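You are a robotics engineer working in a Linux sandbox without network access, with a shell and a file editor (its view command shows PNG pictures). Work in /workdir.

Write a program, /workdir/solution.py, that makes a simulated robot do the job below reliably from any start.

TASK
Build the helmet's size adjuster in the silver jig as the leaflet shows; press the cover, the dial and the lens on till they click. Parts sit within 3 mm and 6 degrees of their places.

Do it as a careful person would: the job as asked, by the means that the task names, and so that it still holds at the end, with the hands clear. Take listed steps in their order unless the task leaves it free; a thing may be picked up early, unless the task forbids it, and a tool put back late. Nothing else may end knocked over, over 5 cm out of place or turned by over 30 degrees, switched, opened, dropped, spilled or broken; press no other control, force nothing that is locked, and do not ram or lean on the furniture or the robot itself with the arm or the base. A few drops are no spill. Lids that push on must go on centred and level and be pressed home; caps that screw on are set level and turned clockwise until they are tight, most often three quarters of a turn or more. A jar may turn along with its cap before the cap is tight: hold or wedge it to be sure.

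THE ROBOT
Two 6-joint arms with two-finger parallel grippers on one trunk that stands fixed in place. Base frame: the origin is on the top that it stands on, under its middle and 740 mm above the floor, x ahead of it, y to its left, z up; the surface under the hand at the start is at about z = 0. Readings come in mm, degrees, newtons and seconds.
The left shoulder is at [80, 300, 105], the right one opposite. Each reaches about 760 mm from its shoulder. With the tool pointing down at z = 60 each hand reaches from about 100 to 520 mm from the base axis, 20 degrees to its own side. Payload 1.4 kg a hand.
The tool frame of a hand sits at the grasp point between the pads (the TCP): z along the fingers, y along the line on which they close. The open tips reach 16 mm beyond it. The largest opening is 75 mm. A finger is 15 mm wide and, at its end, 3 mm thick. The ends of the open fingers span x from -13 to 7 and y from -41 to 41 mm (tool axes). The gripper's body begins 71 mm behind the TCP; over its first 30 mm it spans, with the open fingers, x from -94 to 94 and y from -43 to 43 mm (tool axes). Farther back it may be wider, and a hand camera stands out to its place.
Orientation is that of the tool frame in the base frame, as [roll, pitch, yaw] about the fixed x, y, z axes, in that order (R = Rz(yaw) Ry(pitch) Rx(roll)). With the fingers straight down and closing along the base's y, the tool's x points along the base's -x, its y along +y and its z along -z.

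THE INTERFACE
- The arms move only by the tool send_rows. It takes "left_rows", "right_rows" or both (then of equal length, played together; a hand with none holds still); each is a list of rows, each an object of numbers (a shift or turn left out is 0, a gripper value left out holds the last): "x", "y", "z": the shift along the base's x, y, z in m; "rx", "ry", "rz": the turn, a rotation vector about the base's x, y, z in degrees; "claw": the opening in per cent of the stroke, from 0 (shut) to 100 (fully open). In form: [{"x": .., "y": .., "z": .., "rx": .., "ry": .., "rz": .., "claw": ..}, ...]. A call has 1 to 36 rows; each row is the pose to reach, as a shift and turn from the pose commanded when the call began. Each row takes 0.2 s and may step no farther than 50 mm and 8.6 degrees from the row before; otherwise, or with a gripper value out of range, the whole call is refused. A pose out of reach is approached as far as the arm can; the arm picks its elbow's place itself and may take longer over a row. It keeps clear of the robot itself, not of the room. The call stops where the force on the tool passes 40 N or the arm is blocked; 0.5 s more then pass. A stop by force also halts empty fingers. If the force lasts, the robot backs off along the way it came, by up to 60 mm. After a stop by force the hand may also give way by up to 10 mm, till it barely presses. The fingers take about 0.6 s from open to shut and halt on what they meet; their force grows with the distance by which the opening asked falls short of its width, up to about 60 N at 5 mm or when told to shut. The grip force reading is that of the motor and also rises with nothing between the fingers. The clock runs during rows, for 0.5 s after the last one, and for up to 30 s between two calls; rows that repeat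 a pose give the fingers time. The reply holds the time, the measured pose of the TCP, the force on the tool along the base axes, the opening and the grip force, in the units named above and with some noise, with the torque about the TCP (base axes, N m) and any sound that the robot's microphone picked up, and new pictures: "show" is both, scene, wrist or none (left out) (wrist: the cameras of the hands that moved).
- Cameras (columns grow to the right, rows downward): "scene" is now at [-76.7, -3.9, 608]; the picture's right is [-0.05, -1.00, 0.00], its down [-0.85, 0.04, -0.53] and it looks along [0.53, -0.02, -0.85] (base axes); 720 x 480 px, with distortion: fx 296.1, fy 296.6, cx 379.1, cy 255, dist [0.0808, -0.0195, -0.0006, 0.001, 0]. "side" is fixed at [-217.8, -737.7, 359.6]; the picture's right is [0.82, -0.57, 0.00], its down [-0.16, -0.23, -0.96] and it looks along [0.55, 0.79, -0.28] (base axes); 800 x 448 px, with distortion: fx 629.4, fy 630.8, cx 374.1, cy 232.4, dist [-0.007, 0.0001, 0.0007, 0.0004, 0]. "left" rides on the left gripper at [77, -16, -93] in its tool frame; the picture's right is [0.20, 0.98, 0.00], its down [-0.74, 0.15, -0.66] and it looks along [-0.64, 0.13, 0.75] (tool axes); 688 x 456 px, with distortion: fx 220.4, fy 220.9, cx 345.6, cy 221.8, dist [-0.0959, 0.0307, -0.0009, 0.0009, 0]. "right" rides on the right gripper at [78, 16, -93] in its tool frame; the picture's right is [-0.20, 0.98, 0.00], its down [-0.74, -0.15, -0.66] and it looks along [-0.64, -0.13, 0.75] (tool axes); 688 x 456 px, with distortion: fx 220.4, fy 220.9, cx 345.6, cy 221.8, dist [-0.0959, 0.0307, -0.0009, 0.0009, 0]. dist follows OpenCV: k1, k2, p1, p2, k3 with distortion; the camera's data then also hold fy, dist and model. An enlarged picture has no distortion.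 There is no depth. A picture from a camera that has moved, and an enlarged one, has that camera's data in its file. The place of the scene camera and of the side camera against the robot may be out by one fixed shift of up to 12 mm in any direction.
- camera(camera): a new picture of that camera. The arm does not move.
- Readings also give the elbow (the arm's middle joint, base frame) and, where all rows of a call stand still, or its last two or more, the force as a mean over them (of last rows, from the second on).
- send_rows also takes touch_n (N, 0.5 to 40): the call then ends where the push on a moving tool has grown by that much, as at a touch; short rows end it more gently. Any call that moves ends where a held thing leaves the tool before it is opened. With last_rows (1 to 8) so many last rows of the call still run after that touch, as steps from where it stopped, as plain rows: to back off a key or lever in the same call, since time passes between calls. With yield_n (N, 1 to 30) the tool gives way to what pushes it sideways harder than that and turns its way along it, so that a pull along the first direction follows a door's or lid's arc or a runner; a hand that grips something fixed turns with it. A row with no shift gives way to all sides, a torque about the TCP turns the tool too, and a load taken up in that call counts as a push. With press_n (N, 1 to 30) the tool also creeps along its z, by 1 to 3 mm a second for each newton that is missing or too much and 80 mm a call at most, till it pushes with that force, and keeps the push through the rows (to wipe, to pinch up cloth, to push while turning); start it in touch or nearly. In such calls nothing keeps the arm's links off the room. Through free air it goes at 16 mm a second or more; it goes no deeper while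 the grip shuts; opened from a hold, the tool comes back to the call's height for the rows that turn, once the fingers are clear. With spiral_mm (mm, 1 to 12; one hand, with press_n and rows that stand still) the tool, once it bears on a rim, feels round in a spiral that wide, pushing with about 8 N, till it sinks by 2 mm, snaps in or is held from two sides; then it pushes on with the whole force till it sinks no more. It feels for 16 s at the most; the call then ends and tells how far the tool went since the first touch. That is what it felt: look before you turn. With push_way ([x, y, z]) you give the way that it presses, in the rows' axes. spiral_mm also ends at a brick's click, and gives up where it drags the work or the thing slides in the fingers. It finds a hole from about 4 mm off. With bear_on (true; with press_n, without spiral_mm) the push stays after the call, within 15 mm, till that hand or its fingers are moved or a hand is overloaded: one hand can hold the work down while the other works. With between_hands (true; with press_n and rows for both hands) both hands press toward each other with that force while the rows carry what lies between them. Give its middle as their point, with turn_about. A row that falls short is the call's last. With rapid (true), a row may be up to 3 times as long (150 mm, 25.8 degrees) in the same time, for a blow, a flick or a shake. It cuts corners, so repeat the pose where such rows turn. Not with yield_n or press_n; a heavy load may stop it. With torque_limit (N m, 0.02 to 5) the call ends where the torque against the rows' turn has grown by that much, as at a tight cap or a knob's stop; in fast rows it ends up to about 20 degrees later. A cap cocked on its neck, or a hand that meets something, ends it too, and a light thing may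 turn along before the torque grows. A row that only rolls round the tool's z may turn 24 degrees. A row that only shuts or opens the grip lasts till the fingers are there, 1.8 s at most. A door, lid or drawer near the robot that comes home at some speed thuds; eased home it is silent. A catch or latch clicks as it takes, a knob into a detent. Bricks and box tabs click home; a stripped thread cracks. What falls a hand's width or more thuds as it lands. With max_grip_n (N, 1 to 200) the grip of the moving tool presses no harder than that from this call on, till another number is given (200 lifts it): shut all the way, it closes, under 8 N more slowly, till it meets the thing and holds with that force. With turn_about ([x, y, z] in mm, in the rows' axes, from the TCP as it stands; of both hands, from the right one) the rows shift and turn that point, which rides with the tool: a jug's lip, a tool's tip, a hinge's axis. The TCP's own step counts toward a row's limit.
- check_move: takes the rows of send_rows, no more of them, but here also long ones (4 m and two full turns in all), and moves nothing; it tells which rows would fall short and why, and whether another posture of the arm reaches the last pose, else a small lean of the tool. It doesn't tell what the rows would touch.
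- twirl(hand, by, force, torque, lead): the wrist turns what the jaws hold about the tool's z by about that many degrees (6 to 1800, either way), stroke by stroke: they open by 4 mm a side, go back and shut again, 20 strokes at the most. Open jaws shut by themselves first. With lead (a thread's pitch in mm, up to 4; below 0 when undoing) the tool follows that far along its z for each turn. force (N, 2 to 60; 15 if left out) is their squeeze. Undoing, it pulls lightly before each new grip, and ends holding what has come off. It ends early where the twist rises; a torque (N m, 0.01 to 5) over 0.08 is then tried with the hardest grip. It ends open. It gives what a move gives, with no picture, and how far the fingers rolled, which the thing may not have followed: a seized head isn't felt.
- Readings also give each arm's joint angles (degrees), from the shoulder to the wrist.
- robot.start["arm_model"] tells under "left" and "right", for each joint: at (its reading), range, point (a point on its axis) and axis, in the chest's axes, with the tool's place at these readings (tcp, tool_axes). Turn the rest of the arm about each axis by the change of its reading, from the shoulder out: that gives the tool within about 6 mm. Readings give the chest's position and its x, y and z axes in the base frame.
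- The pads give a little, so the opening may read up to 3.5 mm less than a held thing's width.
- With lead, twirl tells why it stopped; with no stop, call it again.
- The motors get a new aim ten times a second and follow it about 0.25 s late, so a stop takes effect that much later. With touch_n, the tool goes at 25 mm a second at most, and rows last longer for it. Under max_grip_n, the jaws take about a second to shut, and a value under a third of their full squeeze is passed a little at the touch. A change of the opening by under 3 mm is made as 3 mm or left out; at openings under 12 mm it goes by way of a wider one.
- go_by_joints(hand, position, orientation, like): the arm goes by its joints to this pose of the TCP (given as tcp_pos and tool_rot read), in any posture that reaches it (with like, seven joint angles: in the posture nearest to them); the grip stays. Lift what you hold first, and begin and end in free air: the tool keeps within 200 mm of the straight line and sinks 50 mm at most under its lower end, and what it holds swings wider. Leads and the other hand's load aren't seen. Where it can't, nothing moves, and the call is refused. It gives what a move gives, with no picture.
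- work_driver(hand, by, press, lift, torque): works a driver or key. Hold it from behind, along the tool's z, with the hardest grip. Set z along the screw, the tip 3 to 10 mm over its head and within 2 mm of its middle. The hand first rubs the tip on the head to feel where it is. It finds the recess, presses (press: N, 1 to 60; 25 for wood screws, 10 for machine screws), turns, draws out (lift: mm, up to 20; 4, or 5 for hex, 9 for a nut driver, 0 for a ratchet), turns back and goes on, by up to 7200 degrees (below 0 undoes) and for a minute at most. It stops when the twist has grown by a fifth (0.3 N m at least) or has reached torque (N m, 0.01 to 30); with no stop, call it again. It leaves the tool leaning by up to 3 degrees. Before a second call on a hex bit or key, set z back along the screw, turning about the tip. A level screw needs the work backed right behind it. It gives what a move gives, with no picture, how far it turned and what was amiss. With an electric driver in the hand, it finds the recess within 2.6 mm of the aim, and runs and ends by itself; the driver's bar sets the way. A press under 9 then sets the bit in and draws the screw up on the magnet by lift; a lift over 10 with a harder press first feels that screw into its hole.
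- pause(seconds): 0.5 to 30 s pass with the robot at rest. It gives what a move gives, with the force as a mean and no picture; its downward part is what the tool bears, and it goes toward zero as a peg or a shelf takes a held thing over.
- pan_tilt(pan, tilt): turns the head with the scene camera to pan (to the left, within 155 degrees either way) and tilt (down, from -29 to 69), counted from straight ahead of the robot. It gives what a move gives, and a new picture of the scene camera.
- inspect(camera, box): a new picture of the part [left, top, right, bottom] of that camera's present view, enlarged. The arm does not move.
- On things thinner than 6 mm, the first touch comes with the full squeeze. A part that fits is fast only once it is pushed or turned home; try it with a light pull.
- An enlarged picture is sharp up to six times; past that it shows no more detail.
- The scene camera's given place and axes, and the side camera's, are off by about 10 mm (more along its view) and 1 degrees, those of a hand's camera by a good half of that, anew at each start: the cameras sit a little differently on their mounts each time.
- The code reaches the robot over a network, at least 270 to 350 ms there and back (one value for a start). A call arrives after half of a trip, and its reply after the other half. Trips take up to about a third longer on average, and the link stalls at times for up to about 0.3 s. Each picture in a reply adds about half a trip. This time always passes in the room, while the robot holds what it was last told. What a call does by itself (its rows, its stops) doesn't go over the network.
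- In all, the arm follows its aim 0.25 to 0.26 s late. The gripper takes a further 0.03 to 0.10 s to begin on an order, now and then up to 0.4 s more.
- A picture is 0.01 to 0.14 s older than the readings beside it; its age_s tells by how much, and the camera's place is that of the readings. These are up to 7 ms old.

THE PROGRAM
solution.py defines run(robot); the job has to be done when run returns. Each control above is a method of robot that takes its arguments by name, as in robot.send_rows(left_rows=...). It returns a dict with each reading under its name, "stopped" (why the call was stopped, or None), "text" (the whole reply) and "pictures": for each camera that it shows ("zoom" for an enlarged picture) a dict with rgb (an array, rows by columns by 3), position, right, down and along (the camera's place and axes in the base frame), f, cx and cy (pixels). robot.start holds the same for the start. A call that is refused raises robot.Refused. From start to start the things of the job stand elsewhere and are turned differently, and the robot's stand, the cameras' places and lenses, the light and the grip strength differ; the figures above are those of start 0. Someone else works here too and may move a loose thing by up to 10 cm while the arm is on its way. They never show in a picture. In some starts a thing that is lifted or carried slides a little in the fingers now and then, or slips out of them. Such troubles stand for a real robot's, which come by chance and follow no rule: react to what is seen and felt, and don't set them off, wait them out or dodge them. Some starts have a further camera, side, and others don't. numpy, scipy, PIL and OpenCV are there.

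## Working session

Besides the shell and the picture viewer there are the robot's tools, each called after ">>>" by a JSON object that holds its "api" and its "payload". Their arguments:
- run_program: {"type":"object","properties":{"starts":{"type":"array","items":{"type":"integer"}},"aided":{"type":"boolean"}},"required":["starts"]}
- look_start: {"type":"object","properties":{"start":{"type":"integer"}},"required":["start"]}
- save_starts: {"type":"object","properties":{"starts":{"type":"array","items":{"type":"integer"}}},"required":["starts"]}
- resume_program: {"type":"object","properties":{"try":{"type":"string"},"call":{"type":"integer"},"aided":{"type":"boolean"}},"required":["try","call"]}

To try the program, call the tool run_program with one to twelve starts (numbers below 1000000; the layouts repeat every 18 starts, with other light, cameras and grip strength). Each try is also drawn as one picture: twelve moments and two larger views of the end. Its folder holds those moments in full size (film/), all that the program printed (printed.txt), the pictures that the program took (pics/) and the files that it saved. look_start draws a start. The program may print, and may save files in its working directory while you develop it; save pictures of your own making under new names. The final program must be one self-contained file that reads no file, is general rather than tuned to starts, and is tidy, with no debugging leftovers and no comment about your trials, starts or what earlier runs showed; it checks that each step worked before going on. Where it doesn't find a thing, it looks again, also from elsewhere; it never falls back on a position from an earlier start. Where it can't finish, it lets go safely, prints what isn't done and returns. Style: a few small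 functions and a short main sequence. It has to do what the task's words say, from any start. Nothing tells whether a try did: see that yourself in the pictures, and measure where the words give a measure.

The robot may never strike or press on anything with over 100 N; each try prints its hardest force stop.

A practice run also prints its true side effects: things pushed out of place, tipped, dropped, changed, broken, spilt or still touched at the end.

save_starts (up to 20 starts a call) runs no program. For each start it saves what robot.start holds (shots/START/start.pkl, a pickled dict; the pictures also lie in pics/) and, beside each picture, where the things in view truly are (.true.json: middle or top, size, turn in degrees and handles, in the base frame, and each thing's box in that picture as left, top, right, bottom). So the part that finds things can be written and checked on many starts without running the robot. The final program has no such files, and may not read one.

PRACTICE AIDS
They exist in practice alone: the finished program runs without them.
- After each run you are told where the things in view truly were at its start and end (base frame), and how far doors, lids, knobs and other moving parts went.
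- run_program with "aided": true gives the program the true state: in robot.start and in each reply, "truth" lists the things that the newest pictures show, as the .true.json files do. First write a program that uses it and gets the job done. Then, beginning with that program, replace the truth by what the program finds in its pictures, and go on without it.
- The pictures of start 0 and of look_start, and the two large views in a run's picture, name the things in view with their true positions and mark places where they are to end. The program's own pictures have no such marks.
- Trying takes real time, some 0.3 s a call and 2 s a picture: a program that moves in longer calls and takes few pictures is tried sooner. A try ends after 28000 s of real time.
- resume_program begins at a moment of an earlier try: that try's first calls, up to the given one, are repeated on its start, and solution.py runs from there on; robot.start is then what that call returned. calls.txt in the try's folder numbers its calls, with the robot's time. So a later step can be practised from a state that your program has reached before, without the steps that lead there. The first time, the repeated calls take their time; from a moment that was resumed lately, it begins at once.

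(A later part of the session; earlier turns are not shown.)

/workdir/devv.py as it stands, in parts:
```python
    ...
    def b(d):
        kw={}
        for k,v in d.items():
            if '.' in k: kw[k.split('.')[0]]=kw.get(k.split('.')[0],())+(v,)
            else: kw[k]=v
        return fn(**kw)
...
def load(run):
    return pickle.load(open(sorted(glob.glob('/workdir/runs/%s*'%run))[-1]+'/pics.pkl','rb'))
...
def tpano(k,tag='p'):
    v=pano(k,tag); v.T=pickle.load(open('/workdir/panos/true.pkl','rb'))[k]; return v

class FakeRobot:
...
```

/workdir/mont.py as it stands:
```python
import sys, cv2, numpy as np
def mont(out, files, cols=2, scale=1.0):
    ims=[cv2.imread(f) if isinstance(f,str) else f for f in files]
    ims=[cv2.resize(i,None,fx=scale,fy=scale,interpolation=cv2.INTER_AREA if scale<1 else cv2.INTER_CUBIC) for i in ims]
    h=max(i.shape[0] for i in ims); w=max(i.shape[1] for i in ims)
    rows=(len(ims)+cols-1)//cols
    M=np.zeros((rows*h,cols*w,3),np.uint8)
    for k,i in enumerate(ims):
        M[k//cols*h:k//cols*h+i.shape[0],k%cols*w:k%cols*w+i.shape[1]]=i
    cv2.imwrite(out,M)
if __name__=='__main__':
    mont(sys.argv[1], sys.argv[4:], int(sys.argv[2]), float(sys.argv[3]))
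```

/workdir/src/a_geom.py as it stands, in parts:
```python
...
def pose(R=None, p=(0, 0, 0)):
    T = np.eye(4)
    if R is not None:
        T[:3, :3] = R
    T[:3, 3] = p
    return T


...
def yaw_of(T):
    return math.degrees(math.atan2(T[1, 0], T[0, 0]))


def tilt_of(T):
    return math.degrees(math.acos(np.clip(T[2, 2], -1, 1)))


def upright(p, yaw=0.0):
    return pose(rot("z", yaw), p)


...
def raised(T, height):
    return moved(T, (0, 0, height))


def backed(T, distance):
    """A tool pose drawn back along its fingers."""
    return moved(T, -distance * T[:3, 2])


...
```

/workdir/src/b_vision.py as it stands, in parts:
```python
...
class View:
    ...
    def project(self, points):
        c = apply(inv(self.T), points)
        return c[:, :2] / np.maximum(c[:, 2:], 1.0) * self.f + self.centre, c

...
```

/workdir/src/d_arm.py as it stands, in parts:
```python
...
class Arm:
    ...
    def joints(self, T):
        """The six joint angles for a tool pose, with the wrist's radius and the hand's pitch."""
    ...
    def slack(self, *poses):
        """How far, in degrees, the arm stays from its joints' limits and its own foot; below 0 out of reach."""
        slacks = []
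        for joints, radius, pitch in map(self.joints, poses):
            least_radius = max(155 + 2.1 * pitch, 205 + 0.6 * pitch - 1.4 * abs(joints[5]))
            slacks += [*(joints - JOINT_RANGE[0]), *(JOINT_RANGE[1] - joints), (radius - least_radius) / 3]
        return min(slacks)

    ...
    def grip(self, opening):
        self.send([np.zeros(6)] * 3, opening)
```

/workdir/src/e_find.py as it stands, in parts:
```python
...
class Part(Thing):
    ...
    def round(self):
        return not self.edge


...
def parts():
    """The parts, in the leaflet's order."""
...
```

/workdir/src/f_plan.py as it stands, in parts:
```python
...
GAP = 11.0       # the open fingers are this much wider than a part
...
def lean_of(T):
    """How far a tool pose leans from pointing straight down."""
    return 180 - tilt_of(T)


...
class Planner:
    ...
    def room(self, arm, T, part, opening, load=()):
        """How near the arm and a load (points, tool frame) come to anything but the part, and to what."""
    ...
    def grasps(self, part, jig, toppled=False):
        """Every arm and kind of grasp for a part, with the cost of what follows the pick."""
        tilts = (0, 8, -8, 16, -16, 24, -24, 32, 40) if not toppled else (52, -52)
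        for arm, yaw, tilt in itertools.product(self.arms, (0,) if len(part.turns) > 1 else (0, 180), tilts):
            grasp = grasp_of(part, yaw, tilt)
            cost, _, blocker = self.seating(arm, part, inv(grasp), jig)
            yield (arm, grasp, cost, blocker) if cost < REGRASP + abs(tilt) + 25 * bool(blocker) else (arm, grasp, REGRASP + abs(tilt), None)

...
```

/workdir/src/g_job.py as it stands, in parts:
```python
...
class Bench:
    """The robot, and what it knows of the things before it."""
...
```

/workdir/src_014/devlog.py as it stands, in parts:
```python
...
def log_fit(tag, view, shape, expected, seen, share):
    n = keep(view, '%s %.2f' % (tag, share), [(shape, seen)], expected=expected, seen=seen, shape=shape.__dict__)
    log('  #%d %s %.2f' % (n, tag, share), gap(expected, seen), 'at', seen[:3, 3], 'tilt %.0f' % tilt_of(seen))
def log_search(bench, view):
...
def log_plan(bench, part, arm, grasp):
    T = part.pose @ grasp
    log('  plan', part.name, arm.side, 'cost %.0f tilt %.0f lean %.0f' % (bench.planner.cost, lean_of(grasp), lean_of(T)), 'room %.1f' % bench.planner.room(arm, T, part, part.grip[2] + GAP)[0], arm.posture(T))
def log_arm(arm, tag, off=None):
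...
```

```bash
cd /workdir && cat t7.py devv.py; cat lg.sh
```

```text
# offline planner test
from devv import *
for k in map(int,sys.argv[1:]):
    r=FakeRobot(k); r.pan_tilt=lambda **kw:None; b=Bench(r); W=pickle.load(open('worlds/%d.pkl'%k,'rb'))
    for t in b.things: t.pose=W[t.name]
    def put(arm,T):
        arm.reply=dict(arm.reply); arm.reply[arm.side+'_tcp_pos']=T[:3,3]; arm.reply[arm.side+'_tool_rot']=Rotation.from_matrix(T[:3,:3]).as_euler('xyz',degrees=True)
    for a in b.arms: put(a,a.tool([120*a.sign,280,180,0,0,0]))
    P,J=b.planner,b.jig.pose; out=[]; t0=time.time(); rooms=[]
    try:
      for part in b.parts:
        for _ in range(4):
            bl=P.in_the_way(part,part.pose,0) or P.in_the_way(part,raised(J@part.seat,-5),5) or P.pick(part,J)[2]
            m=bl or part; arm,g,_=P.pick(m,J); c=P.cost; T=m.pose@g
            P.route(arm,backed(T,35)); rooms.append(P.route_room)
            s='%s:%s c%.0f l%.0f r%.0f'%(m.name.split()[-1][:3],arm.side[0],c,lean_of(T),P.room(arm,T,m,m.grip[2]+GAP)[0]); put(arm,raised(T,28))
            cost,goal,b2=P.seating(arm,m,inv(g),J)
            if m is not part or cost==math.inf or b2:
                goal=P.spot(arm,m,inv(g),J); P.route(arm,raised(goal@g,28),m,inv(g)); rooms.append(P.route_room)
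                m.pose=upright((*goal[:2,3],0),yaw_of(goal)); out.append(s+' ->(%.0f,%.0f l%.0f)'%(*goal[:2,3],lean_of(goal@g))); put(arm,backed(goal@g,32))
            else:
                P.route(arm,raised(goal@g,30),m,inv(g)); rooms.append(P.route_room)
                m.pose=goal; m.fitted=True; out.append(s+('>l%.0f'%lean_of(goal@g) if lean_of(goal@g)>1 else '')); put(arm,backed(goal@g,32)); break
        else: out.append('FAILED')
    except Trouble as e: out.append(str(e))
    print(k,' | '.join(out),'minroom %.0f'%min(rooms),'%.0fs'%(time.time()-t0),flush=True)
import pickle,sys,time,inspect,glob,json,os
for _f in sorted(glob.glob('/workdir/src/[a-g]_*.py')): exec(compile(open(_f).read(),_f,'exec'))
from mont import mont
np.set_printoptions(precision=2, suppress=True, linewidth=200)
def campose(p):
    R=np.c_[p['right'], p['down'], p['along']]
    return pose(Rotation.from_matrix(R).as_matrix(), p['position'])
def readpose(r, side):
    return pose(Rotation.from_euler("xyz", r[side + "_tool_rot"], degrees=True).as_matrix(), r[side + "_tcp_pos"])
def undist(p,f=None):
    if 'dist' not in p: return p
    K=np.array([[p['f'],0,p['cx']],[0,p['fy'],p['cy']],[0,0,1]])
    K2=K.copy(); K2[1,1]=K2[0,0]
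    return dict(p,rgb=cv2.undistort(p['rgb'],K,np.array(p['dist']),None,K2))
def draw(view, items, scale=1, crop=None, gain=1, text=''):
    im=cv2.resize(np.clip(view.rgb[:,:,::-1].astype(np.float32)*gain,0,255).astype(np.uint8),None,fx=scale,fy=scale,interpolation=cv2.INTER_CUBIC)
    allp=[]
    for shape,T in items:
        p,t=view.visible(shape,T)
        if len(p)==0: continue
        px=view.project(apply(T,p))[0]
        best=view.match(apply(T,p),t@T[:3,:3].T,1.0)[3]
        allp.append(px)
        for u,b in zip(px,best):
            c=tuple(int(round(x)) for x in (u+.5)*scale-.5)
            cv2.circle(im,c,1 if scale>=1 else 0,(0,255,0) if b>.4 else (0,0,255),-1)
    if crop and allp:
        a=np.vstack(allp)*scale; lo=np.maximum(a.min(0)-crop,0).astype(int); hi=(a.max(0)+crop).astype(int)
        im=im[lo[1]:hi[1],lo[0]:hi[0]].copy()
    if text: cv2.putText(im,text,(5,20),0,.6,(0,255,255),2)
    return im
def flat_dims(fn):
    d={}
    for k,p in inspect.signature(fn).parameters.items():
        if isinstance(p.default,tuple):
            for i,v in enumerate(p.default): d['%s.%d'%(k,i)]=v
        else: d[k]=p.default
    return d
def builder_of(fn):
    def b(d):
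        kw={}
        for k,v in d.items():
            if '.' in k: kw[k.split('.')[0]]=kw.get(k.split('.')[0],())+(v,)
            else: kw[k]=v
        return fn(**kw)
    return b
def bundle(fn, free, views, poses, doubt, spreads=(3,2,1.5,1.5,1,1,1,1), pd=1.0, priors=None, d=None):
    """views[i] (a view or list) sees shape at poses[i]; refines dims."""
    builder=builder_of(fn); d=dict(flat_dims(fn),**(d or {})); d0=dict(d); poses=list(poses); priors=list(poses) if priors is None else priors; n=len(free)
    for sp in spreads:
      for it in range(2):
        s=builder(d); alt=[]
        for k in free:
            e=dict(d); e[k]+=1e-3; alt.append(builder(e))
        N=n+6*len(views); H=np.zeros((N,N)); b=np.zeros(N); sh=[]
        for j,k in enumerate(free): H[j,j]+=1/pd**2; b[j]+=(d0[k]-d[k])/pd**2
        for i,(vs,T) in enumerate(zip(views,poses)):
          sl=slice(n+6*i,n+6*i+6); S=np.diag(1/np.square(doubt,dtype=float)); H[sl,sl]+=S; b[sl]+=S@gap(T,priors[i])
          for v in (vs if isinstance(vs,list) else [vs]):
            eye=apply(inv(T),v.T[:3,3]); P,Tn=s.outline(eye)
            keep=np.flatnonzero(v.contains(v.project(apply(T,P))[0]))
            for o,pl,g in [(s,T,-.08)]+v.screens:
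                keep=keep[~o.hides(apply(inv(pl)@T,P[keep]),apply(inv(pl),v.T[:3,3]),g)]
            if len(keep)<5: sh.append(0); continue
            arms=P[keep]@T[:3,:3].T
            off,w,slope,best=v.match(arms+T[:3,3],Tn[keep]@T[:3,:3].T,sp); w=w/sp**2
            J=np.zeros((len(keep),n+6))
            for j,a in enumerate(alt):
                Q=a.outline(eye)[0]
                if Q.shape==P.shape: J[:,j]=(((Q-P)[keep]/1e-3@T[:3,:3].T)*slope).sum(1)
            J[:,n:]=np.c_[slope,np.radians(np.cross(arms,slope))]
            ix=np.r_[np.arange(n),np.arange(n+6*i,n+6*i+6)]
            H[np.ix_(ix,ix)]+=J.T@(J*w[:,None]); b[ix]+=J.T@(w*off); sh.append(best.mean())
        x=np.linalg.solve(H,b)
        for j,k in enumerate(free): d[k]+=x[j]
        poses=[moved(T,x[n+6*i:n+6*i+6]) for i,T in enumerate(poses)]
    sd=np.sqrt(np.diag(np.linalg.inv(H)))
    print('  '.join('%s=%.2f(%.2f)'%(k,d[k],sd[j]) for j,k in enumerate(free))); print('share',np.array(sh))
    return d,poses
def load(run):
    return pickle.load(open(sorted(glob.glob('/workdir/runs/%s*'%run))[-1]+'/pics.pkl','rb'))
def view_of(p):
    v=View(p,p['T'])
    if 'tool' in p: v.screens=[(finger_shape(p['opening']),p['tool'],.7)]
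    return v
def rectify(v, T, xr, yr, s, z=0, gain=1):
    K = np.array([[v.f,0,v.centre[0]],[0,v.f,v.centre[1]],[0,0,1]])
    M = (inv(v.T) @ T)[:3]
    A = np.array([[1/s,0,xr[0]],[0,-1/s,yr[1]],[0,0,z],[0,0,1]])
    im = cv2.warpPerspective(np.clip(v.rgb[:,:,::-1]*float(gain),0,255).astype(np.uint8), K@M@A, (int((xr[1]-xr[0])*s), int((yr[1]-yr[0])*s)), flags=cv2.INTER_CUBIC|cv2.WARP_INVERSE_MAP)
    for x in range(int(xr[0]//10*10), int(xr[1])+1, 10):
        u=int((x-xr[0])*s); cv2.putText(im,str(x),(u-8,12),0,.35,(0,255,255),1)
        for y in range(int(yr[0]//10*10), int(yr[1])+1, 10):
            cv2.circle(im,(u,int((yr[1]-y)*s)),1,(0,0,255),-1)
    for y in range(int(yr[0]//10*10), int(yr[1])+1, 10):
        cv2.putText(im,str(y),(2,int((yr[1]-y)*s)+4),0,.35,(0,255,255),1)
    return im
JIGXY={0:(340,-40),1:(340,10),12:(340,10),15:(340,10),2:(340,60),3:(340,60),5:(340,60),7:(340,60),4:(240,10),10:(240,10),6:(290,110),8:(340,-40),9:(340,-40),17:(340,-40),11:(290,-90),13:(240,-90),14:(340,-140),16:(290,10)}
NAMES={'adjuster housing':'housing','toothed band':'band','pinion':'pinion','ratchet ring':'ring','brass spacer':'spacer','lamp board':'board','adjuster cover':'cover','ribbed dial':'dial','lamp lens':'lens','leaflet':'leaflet'}
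def truths(start):
    things={}
    for cam in ('scene','left','right','side'):
        f='/workdir/shots/%d/pics/000_%s.true.json'%(start%18,cam)
        if os.path.exists(f):
            for t in json.load(open(f))['things']: things[(t['name'],tuple(t['centre']))]=dict(t,name=NAMES[t['name']])
    return list(things.values())
def pano(k,tag='p'):
    p=pickle.load(open('/workdir/panos/%d%s.pkl'%(k,tag),'rb')); p['rgb']=p['rgb'].astype(np.float32)
    return View(p,p['T'])
def tpano(k,tag='p'):
    v=pano(k,tag); v.T=pickle.load(open('/workdir/panos/true.pkl','rb'))[k]; return v

class FakeRobot:
    def __init__(s,k): s.start=pickle.load(open('/workdir/shots/%d/start.pkl'%k,'rb'))
def fakearm(k,side,tag='p'):
    a=Arm(FakeRobot(k),side)
    if tag=='p':
        T=a.tool([110*a.sign,280,200,0,0,0]); a.reply=dict(a.reply); a.reply[side+'_tcp_pos']=T[:3,3]; a.reply[side+'_tool_rot']=Rotation.from_matrix(T[:3,:3]).as_euler('xyz',degrees=True)
    return a
def log_search(*a): pass
log=log_fit=log_arm=log_plan=log_search
def ovview(run,n):
    d=pickle.load(open('%s/ov/%03d.pkl'%(sorted(glob.glob('/workdir/runs/%s*'%run))[-1],n),'rb'))
    def shp(x):
        s=Shape(); s.__dict__.update(x); return s
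    v=View(dict(rgb=cv2.imdecode(d['png'],1),f=d['f'],cx=d['cx'],cy=d['cy']),d['T'],[(shp(s),T,g) for s,T,g in d['screens']])
    if 'shape' in d: d['shape']=shp(d['shape'])
    return v,d
def ovstate(run,n=None):
    folder=sorted(glob.glob('/workdir/runs/%s*'%run))[-1]
    f=sorted(glob.glob(folder+'/ov/state*.pkl'))[-1] if n is None else '%s/ov/state%04d.pkl'%(folder,n)
    st=pickle.load(open(f,'rb')); r=FakeRobot(0); r.start=pickle.load(open(folder+'/ov/start.pkl','rb')); r.pan_tilt=lambda **k:None
    b=Bench(r)
    for t in b.things: t.__dict__.update(st['things'][t.name])
    for a,d in zip(b.arms,st['arms']): a.__dict__.update(d)
    b.__dict__.update(st['bench'])
    return b
# lg.sh RUN from to [grep -v pattern]
cut -c1-400 runs/$1*/log.txt | sed -e 's/leaflet [^;]*; //; s/jig [^;]*; rail tray[^;]*; peg tray[^;]*; //' | sed -n "/$2/,/$3/p" | grep -vE "${4:-XXXX}" | sed -e 's/  */ /g; s/\[ /[/g' | cut -c1-${5:-150}
```

```bash
cd /workdir && python t7.py 11 17; cat > t24.py <<'E'
from devv import *
k=int(sys.argv[1]); name=sys.argv[2]
r=FakeRobot(k); r.pan_tilt=lambda **kw:None; b=Bench(r); W=pickle.load(open('worlds/%d.pkl'%k,'rb'))
for t in b.things: t.pose=W[t.name]; print(t.name,t.pose[:3,3],round(yaw_of(t.pose)),round(tilt_of(t.pose)), t.pose[:3,2])
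P,J=b.planner,b.jig.pose
part=[p for p in b.parts if p.name==name][0]
for p in b.parts[:b.parts.index(part)]: p.pose=J@p.seat; p.fitted=True
for arm,grasp,later,bl in P.grasps(part,J,tilt_of(part.pose)>70):
    rows=[]
    for turn in part.turns:
        T=part.pose@upright((0,0,0),turn)@grasp
        sl=arm.slack(T, backed(T, 40), raised(T, 22))
        rm=P.room(arm,T,part,part.grip[2]+GAP)
        if sl>-15 and rm[0]>-30: print(arm.side,turn,'tilt %.0f'%lean_of(grasp),'later %.0f'%later,'lean %.0f'%lean_of(T),'slack %.1f'%sl,arm.joints(T),'room %.1f'%rm[0],rm[1] and rm[1].name)
E
python t24.py 11 pinion; python t24.py 17 "right band"
```

```text
11 hou:l c137 l16 r-11>l16 | ban:l c18 l5 r4 | ban:r c16 l8 r9>l8 | the pinion is out of reach minroom 23 1s
17 hou:r c6 l0 r7 | pin:r c8 l0 r7 ->(250,-120 l0) | ban:l c7 l2 r11 | the right band is out of reach minroom 24 2s
robot [0. 0. 0.] 0 0 [0. 0. 1.]
leaflet [464.09 -90.07   0.25] -90 1 [ 0.01 -0.01  1.  ]
jig [290.49 -90.09   0.  ] -90 0 [0. 0. 1.]
rail tray [370.79 189.54  -1.04] -90 0 [ 0.01 -0.01  1.  ]
peg tray [ 353.97 -369.1     0.69] -90 1 [-0.01 -0.01  1.  ]
housing [518.2  190.64   0.55] 78 0 [-0. -0.  1.]
left band [ 181.11 -150.11    7.25] 19 5 [-0.08 -0.04  1.  ]
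right band [189.25 158.54   0.84] 101 3 [-0.05 -0.01  1.  ]
pinion [ 297.53 -319.68    7.22] 171 96 [ 0.98 -0.19 -0.1 ]
cover [195.74 256.7   -0.62] 160 0 [0.   0.01 1.  ]
ratchet ring [ 352.17 -385.63   10.98] 3 24 [-0.04 -0.4   0.92]
spacer [ 356.04 -430.68   12.75] 0 0 [ 0.01 -0.    1.  ]
dial [183.35 -42.93   0.02] 0 0 [-0. -0.  1.]
lamp board [ 254.95 -429.13   -0.18] 0 0 [ 0. -0.  1.]
lens [ 431.52 -391.44   -0.88] 1 0 [-0.  0.  1.]
left 330 tilt 52 later 82 lean 52 slack -13.4 (array([-55.  ,  82.07,  20.94,  96.15, -49.09,  25.72]), np.float64(726.769335194605), np.float64(19.16310775844143)) room -23.9 None
robot [0. 0. 0.] 0 0 [0. 0. 1.]
leaflet [493.28 -70.41   0.58] -83 1 [ 0.02 -0.02  1.  ]
jig [340.24 -39.88   0.  ] -90 0 [0. 0. 1.]
rail tray [419.7  239.09  -1.92] -90 1 [ 0.01 -0.    1.  ]
peg tray [ 403.04 -318.58    0.12] -90 0 [-0.   -0.01  1.  ]
housing [166.05  63.53   0.63] -175 0 [-0. -0.  1.]
left band [223.71 -46.51   2.81] -144 2 [ 0.04 -0.01  1.  ]
right band [200.46 325.65   7.91] -66 8 [-0.07 -0.13  0.99]
pinion [351.47  20.8    9.32] 0 0 [0. 0. 1.]
cover [219.42 351.87  -0.42] -39 0 [0. 0. 1.]
ratchet ring [ 407.18 -272.84    9.49] 5 23 [ 0.09 -0.37  0.92]
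spacer [ 405.45 -379.9    12.17] 0 0 [ 0. -0.  1.]
dial [417.84  91.7    0.01] 0 0 [0. 0. 1.]
lamp board [ 329.09 -275.68   -0.21] 0 0 [ 0. -0.  1.]
lens [ 152.78 -152.84   -0.71] 0 0 [-0.  0.  1.]
left 0 tilt 0 later 30 lean 8 slack -3.1 (array([-10.65, -27.46, 148.29,  56.68,   7.99, -55.59]), np.float64(142.62427788130069), np.float64(-2.489662203513715)) room 9.0 cover
left 0 tilt 8 later 38 lean 7 slack -5.2 (array([ -1.59, -33.73, 149.5 ,  57.1 ,   0.25, -64.96]), np.float64(129.32510268706886), np.float64(-7.129255706888373)) room 9.9 cover
left 0 tilt 8 later 38 lean 15 slack -1.7 (array([-17.69, -19.73, 146.28,  57.42,  14.18, -47.43]), np.float64(158.3281025297278), np.float64(3.9723551563896025)) room 9.0 cover
left 0 tilt 16 later 46 lean 13 slack -7.7 (array([  9.57, -37.47, 150.12,  58.36,  -8.89, -75.86]), np.float64(120.15917110096613), np.float64(-8.993385707583105)) room 9.9 cover
left 0 tilt 16 later 46 lean 22 slack -1.4 (array([-22.93, -11.12, 143.84,  58.83,  19.03, -40.27]), np.float64(175.03132080045592), np.float64(11.54838577204521)) room 9.1 cover
left 0 tilt 24 later 54 lean 20 slack -10.7 (array([ 22.11, -37.84, 150.14,  60.63, -18.62, -88.4 ]), np.float64(116.58232471063012), np.float64(-7.075990050249256)) room 6.6 robot
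left 0 tilt 24 later 54 lean 30 slack -1.7 (array([-26.75,  -2.09, 141.03,  60.86,  22.83, -33.87]), np.float64(191.5470747514806), np.float64(19.795702146550127)) room 9.1 cover
left 0 tilt 32 later 62 lean 28 slack -14.2 (array([  34.6 ,  -34.47,  149.56,   63.98,  -27.52, -102.3 ]), np.float64(119.1192408239401), np.float64(-0.9289267612958771)) room 8.3 robot
left 0 tilt 0 later 30 lean 8 slack -9.5 (array([ 27.2 , -37.41, 150.76,  59.78,   4.78,  86.44]), np.float64(117.16249088151733), np.float64(-6.873203691631695)) room 8.2 robot
left 0 tilt 8 later 38 lean 15 slack -10.9 (array([ 14.45, -36.26, 149.64,  62.28,  14.07,  99.41]), np.float64(118.13418042250463), np.float64(-4.340488180554609)) room 7.3 robot
left 0 tilt 8 later 38 lean 7 slack -8.5 (array([ 39.22, -35.11, 150.98,  58.55,  -4.46,  74.46]), np.float64(121.97771722326657), np.float64(-5.573305154250094)) room 9.9 cover
left 0 tilt 16 later 20 lean 22 slack -12.5 (array([  2.53, -31.69, 147.96,  65.63,  22.07, 112.7 ]), np.float64(125.10993567636766), np.float64(1.9007883462806314)) room 8.9 cover
left 0 tilt 16 later 46 lean 13 slack -7.8 (array([ 49.43, -29.76, 150.61,  58.01, -12.57,  63.71]), np.float64(131.5530574446891), np.float64(-1.1468542166370952)) room 10.0 cover
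left 0 tilt 24 later 54 lean 20 slack -7.4 (array([ 57.44, -22.24, 149.66,  58.  , -19.15,  54.19]), np.float64(144.15426631986574), np.float64(5.430503978107673)) room 10.0 cover
right 0 tilt 0 later 30 lean 8 slack -10.6 (array([80.94, 71.65, 20.94, 79.49, -2.69, 33.17]), np.float64(661.8155871818143), np.float64(-7.925587122990875)) room 8.2 robot
right 0 tilt 8 later 38 lean 15 slack -10.6 (array([79.7 , 70.84, 20.94, 73.65,  2.01, 34.43]), np.float64(639.781759566087), np.float64(-14.579186587762846)) room 7.3 robot
right 0 tilt 8 later 18 lean 7 slack -10.6 (array([82.06, 72.64, 20.94, 85.37, -7.06, 31.48]), np.float64(683.6938078837871), np.float64(-1.047290795144762)) room 9.9 cover
right 0 tilt 16 later 46 lean 22 slack -10.6 (array([78.34, 70.39, 20.94, 67.61,  7.  , 35.22]), np.float64(618.293386756176), np.float64(-21.06298902098118)) room 8.9 cover
right 0 tilt 16 later 22 lean 13 slack -10.6 (array([ 83.03,  73.92,  20.94,  91.24, -11.07,  29.39]), np.float64(705.1343858431874), np.float64(6.092214398422689)) room 10.0 cover
right 0 tilt 24 later 54 lean 30 slack -10.6 (array([76.87, 70.37, 20.94, 61.24, 12.24, 35.47]), np.float64(597.8194289949097), np.float64(-27.453976807230156)) room 8.9 cover
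right 0 tilt 24 later 54 lean 20 slack -13.0 (array([ 83.86,  75.43,  20.94,  97.15, -14.71,  26.93]), np.float64(725.6513297189833), np.float64(13.51485201800168)) room 10.0 cover
right 0 tilt 32 later 62 lean 38 slack -10.6 (array([75.34, 70.86, 20.94, 54.35, 17.65, 35.09]), np.float64(578.7899066569395), np.float64(-33.8587560003996)) room 8.9 cover
right 0 tilt 40 later 70 lean 46 slack -10.6 (array([73.76, 66.76, 31.5 , 41.32, 23.14, 33.98]), np.float64(561.5807745547753), np.float64(-40.42136197993815)) room 3.3 None
```

```bash
cd /workdir && cat t23.py; python t23.py | head -120; ls runs; ls runs/016*
```

```text
from devv import *
import re
out=pickle.load(open('runs/016_start12/cm.pkl','rb'))
a=Arm(FakeRobot(12),'right')
for z,pitch,lean,roll,Ts,text in out:
    m=re.search(r'\(row (\d+): ([^;]*);',text)
    if not m: print(z,pitch,lean,roll,'ok'); continue
    k=int(m.group(1))-1; T=Ts[k]; p=a.posture(T)
    # distance of gripper axis points from the base axis
    ds=[norm((apply(T,(x,0,zz))-a.shoulder)[:2]) for x,zz in ((0,0),(0,-71),(0,-100),(-44,-166))]
    ends=[norm((apply(T,(x,0,-85))-a.shoulder)[:2]) for x in (-94,94)]
    j=a.joints(T)
    print('z',z,'pitch',pitch,'lean',lean,'roll',roll,'r',round(p[1]),'h',round(p[2]),m.group(2)[:28],np.round(ds),np.round(ends),None if j is None else np.round(j[1:4]))
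z 8 pitch -16 lean 0 roll 0 r 185 h 75 the arm would meet the robot [189. 169. 161. 185.] [255.  75.] [185. -16.]
z 8 pitch -16 lean 0 roll 35 r 135 h 73 the arm would meet the robot [148. 129. 121. 135.] [199.  93.] [135. -16.]
z 8 pitch -16 lean -16 roll 70 r 95 h 50 the arm would meet the robot [149. 122. 111.  95.] [138. 159.] [ 95. -16.]
z 8 pitch -16 lean 0 roll 70 r 110 h 67 the arm would meet the robot [147. 129. 121. 110.] [156. 156.] [110. -16.]
z 8 pitch -16 lean 16 roll 70 r 120 h 72 the arm would meet the robot [153. 135. 128. 120.] [169. 147.] [120. -16.]
z 8 pitch -16 lean -16 roll 100 r 95 h 43 the arm would meet the robot [168. 142. 131.  95.] [115. 200.] [ 95. -16.]
z 8 pitch -16 lean 0 roll 100 r 125 h 61 the arm would meet the robot [183. 164. 157. 125.] [148. 218.] [125. -16.]
z 8 pitch -16 lean 16 roll 100 r 125 h 66 the arm would meet the robot [180. 162. 155. 125.] [151. 210.] [125. -16.]
z 8 pitch 0 lean 0 roll 0 r 205 h 69 the arm would meet the robot [161. 161. 161. 205.] [255.  67.] [205.   0.]
z 8 pitch 0 lean 0 roll 35 r 155 h 69 the arm would meet the robot [122. 122. 122. 155.] [198.  90.] [155.   0.]
z 8 pitch 0 lean -16 roll 70 r 130 h 51 the arm would meet the robot [143. 133. 129. 130.] [149. 169.] [130.   0.]
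z 8 pitch 0 lean 0 roll 70 r 135 h 69 the arm would meet the robot [127. 127. 127. 135.] [159. 157.] [135.   0.]
z 8 pitch 0 lean 16 roll 70 r 145 h 74 the arm would meet the robot [130. 131. 132. 145.] [176. 141.] [145.  -0.]
z 8 pitch 0 lean -16 roll 100 r 135 h 51 the arm would meet the robot [167. 158. 155. 135.] [129. 221.] [135.  -0.]
z 8 pitch 0 lean 0 roll 100 r 145 h 69 the arm would meet the robot [159. 159. 159. 145.] [145. 217.] [145.   0.]
z 8 pitch 0 lean 16 roll 100 r 140 h 75 the arm would meet the robot [148. 148. 149. 140.] [149. 196.] [140.  -0.]
z 8 pitch 16 lean 0 roll 0 r 215 h 51 the arm would meet the robot [127. 146. 154. 215.] [241.  60.] [215.  16.]
z 8 pitch 16 lean 0 roll 35 r 180 h 53 the arm would meet the robot [103. 122. 130. 180.] [199.  93.] [180.  16.]
z 8 pitch 16 lean -16 roll 70 r 160 h 42 the arm would meet the robot [135. 140. 143. 160.] [153. 180.] [160.  16.]
z 8 pitch 16 lean 0 roll 70 r 165 h 59 the arm would meet the robot [113. 131. 139. 165.] [166. 162.] [165.  16.]
z 8 pitch 16 lean 16 roll 70 r 175 h 63 the arm would meet the robot [113. 133. 141. 175.] [186. 142.] [175.  16.]
z 8 pitch 16 lean -16 roll 100 r 150 h 47 the arm would meet the robot [146. 151. 155. 150.] [119. 223.] [150.  16.]
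z 8 pitch 16 lean 0 roll 100 r 155 h 65 the arm would meet the robot [124. 143. 150. 155.] [134. 207.] [155.  16.]
z 8 pitch 16 lean 16 roll 100 r 170 h 70 the arm would meet the robot [130. 150. 158. 170.] [160. 194.] [170.  16.]
z 8 pitch 32 lean 0 roll 0 r 220 h 21 the arm would meet the robot [ 95. 132. 148. 220.] [219.  60.] [220.  32.]
z 8 pitch 32 lean 0 roll 35 r 205 h 25 the arm would meet the robot [ 90. 126. 142. 205.] [199. 103.] [205.  32.]
z 8 pitch 32 lean -16 roll 70 r 190 h 21 the arm would meet the robot [131. 150. 160. 190.] [158. 195.] [190.  32.]
z 8 pitch 32 lean 0 roll 70 r 190 h 36 the arm would meet the robot [ 98. 133. 148. 190.] [168. 168.] [190.  32.]
z 8 pitch 32 lean 16 roll 70 r 215 h 40 the arm would meet the robot [112. 148. 164. 215.] [206. 154.] [215.  32.]
z 8 pitch 32 lean -16 roll 100 r 175 h 32 the arm would meet the robot [135. 155. 165. 175.] [122. 232.] [175.  32.]
z 8 pitch 32 lean 0 roll 100 r 175 h 48 the arm would meet the robot [103. 138. 153. 175.] [134. 204.] [175.  32.]
z 8 pitch 32 lean 16 roll 100 r 195 h 53 the arm would meet the robot [111. 147. 163. 195.] [169. 188.] [195.  32.]
z 45 pitch -16 lean 0 roll 0 r 180 h 112 the arm would meet the robot [184. 164. 156. 180.] [250.  70.] [180. -16.]
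z 45 pitch -16 lean 0 roll 35 r 130 h 110 the arm would meet the robot [143. 124. 116. 130.] [194.  90.] [130. -16.]
45 -16 -16 70 ok
z 45 pitch -16 lean 0 roll 70 r 100 h 104 the arm would meet the robot [138. 119. 112. 100.] [147. 151.] [100. -16.]
z 45 pitch -16 lean 16 roll 70 r 105 h 109 the arm would meet the robot [138. 120. 113. 105.] [155. 137.] [105. -16.]
45 -16 -16 100 ok
z 45 pitch -16 lean 0 roll 100 r 100 h 98 the arm would meet the robot [159. 140. 133. 100.] [124. 199.] [100. -16.]
z 45 pitch -16 lean 16 roll 100 r 95 h 103 the arm would meet the robot [150. 132. 125.  95.] [126. 185.] [ 95. -16.]
z 45 pitch 0 lean 0 roll 0 r 195 h 106 the arm would meet the robot [151. 151. 151. 195.] [245.  57.] [195.   0.]
z 45 pitch 0 lean 0 roll 35 r 135 h 106 the arm would meet the robot [102. 102. 102. 135.] [178.  82.] [135.   0.]
z 45 pitch 0 lean -16 roll 70 r 120 h 88 the arm would meet the robot [135. 124. 120. 120.] [139. 164.] [120.   0.]
z 45 pitch 0 lean 0 roll 70 r 135 h 106 the arm would meet the robot [127. 127. 127. 135.] [159. 157.] [135.   0.]
z 45 pitch 0 lean 16 roll 70 r 140 h 111 the arm would meet the robot [125. 126. 127. 140.] [171. 138.] [140.  -0.]
z 45 pitch 0 lean -16 roll 100 r 135 h 88 the arm would meet the robot [167. 158. 155. 135.] [129. 221.] [135.  -0.]
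z 45 pitch 0 lean 0 roll 100 r 130 h 106 the arm would meet the robot [144. 144. 144. 130.] [131. 205.] [130.   0.]
z 45 pitch 0 lean 16 roll 100 r 125 h 112 the arm would meet the robot [133. 134. 135. 125.] [136. 184.] [125.  -0.]
z 45 pitch 16 lean 0 roll 0 r 200 h 88 the arm would meet the robot [112. 131. 139. 200.] [226.  45.] [200.  16.]
z 45 pitch 16 lean 0 roll 35 r 170 h 90 the arm would meet the robot [ 93. 112. 120. 170.] [189.  88.] [170.  16.]
z 45 pitch 16 lean -16 roll 70 r 150 h 79 the arm would meet the robot [128. 131. 134. 150.] [143. 174.] [150.  16.]
z 45 pitch 16 lean 0 roll 70 r 155 h 96 the arm would meet the robot [103. 122. 129. 155.] [156. 156.] [155.  16.]
z 45 pitch 16 lean 16 roll 70 r 185 h 100 the arm would meet the robot [123. 143. 151. 185.] [196. 149.] [185.  16.]
z 45 pitch 16 lean -16 roll 100 r 160 h 84 the arm would meet the robot [154. 160. 164. 160.] [129. 230.] [160.  16.]
z 45 pitch 16 lean 0 roll 100 r 155 h 102 the arm would meet the robot [124. 143. 150. 155.] [134. 207.] [155.  16.]
z 45 pitch 16 lean 16 roll 100 r 150 h 107 the arm would meet the robot [110. 130. 138. 150.] [142. 178.] [150.  16.]
z 45 pitch 32 lean 0 roll 0 r 225 h 58 the arm would meet the robot [100. 137. 153. 225.] [224.  65.] [225.  32.]
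z 45 pitch 32 lean 0 roll 35 r 210 h 62 the arm would meet the robot [ 95. 131. 146. 210.] [204. 106.] [210.  32.]
z 45 pitch 32 lean -16 roll 70 r 170 h 58 the arm would meet the robot [116. 132. 142. 170.] [138. 182.] [170.  32.]
z 45 pitch 32 lean 0 roll 70 r 185 h 73 the arm would meet the robot [ 94. 129. 143. 185.] [163. 165.] [185.  32.]
z 45 pitch 32 lean 16 roll 70 r 220 h 77 the arm would meet the robot [117. 153. 169. 220.] [211. 157.] [220.  32.]
z 45 pitch 32 lean -16 roll 100 r 180 h 69 the arm would meet the robot [139. 159. 170. 180.] [127. 235.] [180.  32.]
z 45 pitch 32 lean 0 roll 100 r 175 h 85 the arm would meet the robot [103. 138. 153. 175.] [134. 204.] [175.  32.]
z 45 pitch 32 lean 16 roll 100 r 190 h 90 the arm would meet the robot [106. 142. 158. 190.] [164. 184.] [190.  32.]
002_start0
003_start12
004_start12
005_start12
006_start12
007_start12
008_start18
008_start19
008_start20
009_start21
009_start22
009_start23
009_start24
009_start25
009_start26
009_start27
009_start28
009_start29
009_start30
009_start31
009_start32
010_start33
010_start34
010_start35
011_start39
012_start39
013_start36
013_start38
013_start40
013_start47
014_start37
014_start41
014_start42
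014_start43
014_start44
014_start45
014_start46
014_start49
014_start51
014_start52
014_start56
014_start65
015_start56
016_start12
calls.txt
cm.pkl
film
film.png
pics
printed.txt
solution.py
```

```bash
cd /workdir && sed -i 's/if sl>-15 and rm\[0\]>-30:/if sl>-35 and rm[0]>-30:/' t24.py && python t24.py 11 pinion | tail -n +16; python - <<'E'
import json,glob
for f in glob.glob('/workdir/shots/11/pics/*.true.json'):
    for t in json.load(open(f))['things']:
        if t['name']=='pinion': print(f,t)
E
ls shots/11/pics; ls panos | head -50
```

```text
left 0 tilt 52 later 82 lean 44 slack -25.7 (array([-58.05,  81.82,  20.94, 110.12, -30.3 ,  37.68]), np.float64(769.278005492402), np.float64(32.88395906190341)) room -8.3 lens
left 15 tilt 52 later 82 lean 46 slack -32.4 (array([-59.57,  82.7 ,  20.94, 117.3 , -22.29,  44.46]), np.float64(791.3289814681717), np.float64(40.92982913551628)) room -12.2 None
left 330 tilt 52 later 82 lean 52 slack -13.4 (array([-55.  ,  82.07,  20.94,  96.15, -49.09,  25.72]), np.float64(726.769335194605), np.float64(19.16310775844143)) room -23.9 None
left 345 tilt 52 later 82 lean 46 slack -19.4 (array([-56.5 ,  81.6 ,  20.94, 103.15, -39.28,  31.41]), np.float64(747.2770837775314), np.float64(25.684889666738442)) room -12.5 None
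left 165 tilt 52 later 82 lean 46 slack -30.6 (array([ -59.43,   76.41,   20.94,  106.1 ,  -40.5 , -145.11]), np.float64(693.0909580533496), np.float64(23.452379676920188)) room -12.5 None
left 180 tilt 52 later 82 lean 44 slack -28.9 (array([ -61.72,   76.87,   20.94,  113.19,  -32.24, -138.69]), np.float64(727.0070819858531), np.float64(30.995881374239506)) room -8.3 lens
right 0 tilt 52 later 82 lean 44 slack -19.8 (array([-7.39, 53.03, 74.75, 95.7 ,  2.45, -2.88]), np.float64(410.4480359448758), np.float64(43.47118842761859)) room -8.3 lens
right 15 tilt 52 later 82 lean 46 slack -20.0 (array([-11.6 ,  53.45,  75.12,  95.96,  11.31,   9.55]), np.float64(409.1879216507713), np.float64(44.52900856588905)) room -12.2 None
right 30 tilt 52 later 82 lean 52 slack -22.7 (array([-15.55,  55.94,  74.15,  98.58,  19.8 ,  22.56]), np.float64(409.2546782176567), np.float64(48.67011291550422)) room -23.6 None
right 345 tilt 52 later 82 lean 46 slack -22.2 (array([ -3.21,  54.65,  73.07,  97.71,  -6.28, -15.21]), np.float64(413.1500562997196), np.float64(45.425495956809634)) room -24.1 leaflet
right 150 tilt 52 later 82 lean 52 slack -31.0 (array([  6.97,  41.06,  89.23, 100.87,  -9.51, 148.  ]), np.float64(361.50591099155736), np.float64(51.15400790569074)) room -23.9 None
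/workdir/shots/11/pics/000_side.true.json {'name': 'pinion', 'centre': [313.0, -322.0, 7.0], 'size': [14.0, 14.0, 23.0], 'yaw': -85.0, 'tilt': 95, 'foot_top_z': [-4.0, 17.0], 'box': [445, 343, 465, 356]}
/workdir/shots/11/pics/000_scene.true.json {'name': 'pinion', 'centre': [313.0, -322.0, 7.0], 'size': [14.0, 14.0, 23.0], 'yaw': -85.0, 'tilt': 95, 'foot_top_z': [-4.0, 17.0], 'box': [472, 215, 481, 227]}
/workdir/shots/11/pics/000_right.true.json {'name': 'pinion', 'centre': [313.0, -322.0, 7.0], 'size': [14.0, 14.0, 23.0], 'yaw': -85.0, 'tilt': 95, 'foot_top_z': [-4.0, 17.0], 'box': [264, 38, 292, 78]}
/workdir/shots/11/pics/000_left.true.json {'name': 'pinion', 'centre': [313.0, -322.0, 7.0], 'size': [14.0, 14.0, 23.0], 'yaw': -85.0, 'tilt': 95, 'foot_top_z': [-4.0, 17.0]}
000_left.json
000_left.png
000_left.true.json
000_right.json
000_right.png
000_right.true.json
000_scene.json
000_scene.png
000_scene.true.json
000_side.json
000_side.png
000_side.true.json
0p.jpg
0p.pkl
0s.jpg
0s.pkl
10p.jpg
10p.pkl
10s.jpg
10s.pkl
11p.jpg
11p.pkl
11s.jpg
11s.pkl
12p.jpg
12p.pkl
12s.jpg
12s.pkl
13p.jpg
13p.pkl
13s.jpg
13s.pkl
14p.jpg
14p.pkl
14s.jpg
14s.pkl
15p.jpg
15p.pkl
15s.jpg
15s.pkl
16p.jpg
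16p.pkl
16s.jpg
16s.pkl
17p.jpg
17p.pkl
17s.jpg
17s.pkl
1p.jpg
1p.pkl
1s.jpg
1s.pkl
2p.jpg
2p.pkl
2s.jpg
2s.pkl
3p.jpg
3p.pkl
3s.jpg
3s.pkl
4p.jpg
4p.pkl
```

```bash
cd /workdir && python - <<'E'
from devv import *
v=tpano(11)
W=pickle.load(open('worlds/11.pkl','rb'))
c=v.project(np.array([[313,-322,7.]]))[0][0].astype(int)
im=np.clip(v.rgb[:,:,::-1],0,255).astype(np.uint8)
crop=im[max(0,c[1]-200):c[1]+150,c[0]-250:c[0]+250]
crop=cv2.resize(crop,None,fx=2.4,fy=2.4,interpolation=cv2.INTER_CUBIC)
cv2.imwrite('v/a.png',crop)
cv2.imwrite('v/b.png',cv2.resize(im,None,fx=.7,fy=.7,interpolation=cv2.INTER_AREA))
E
```

```text
(no output)
```

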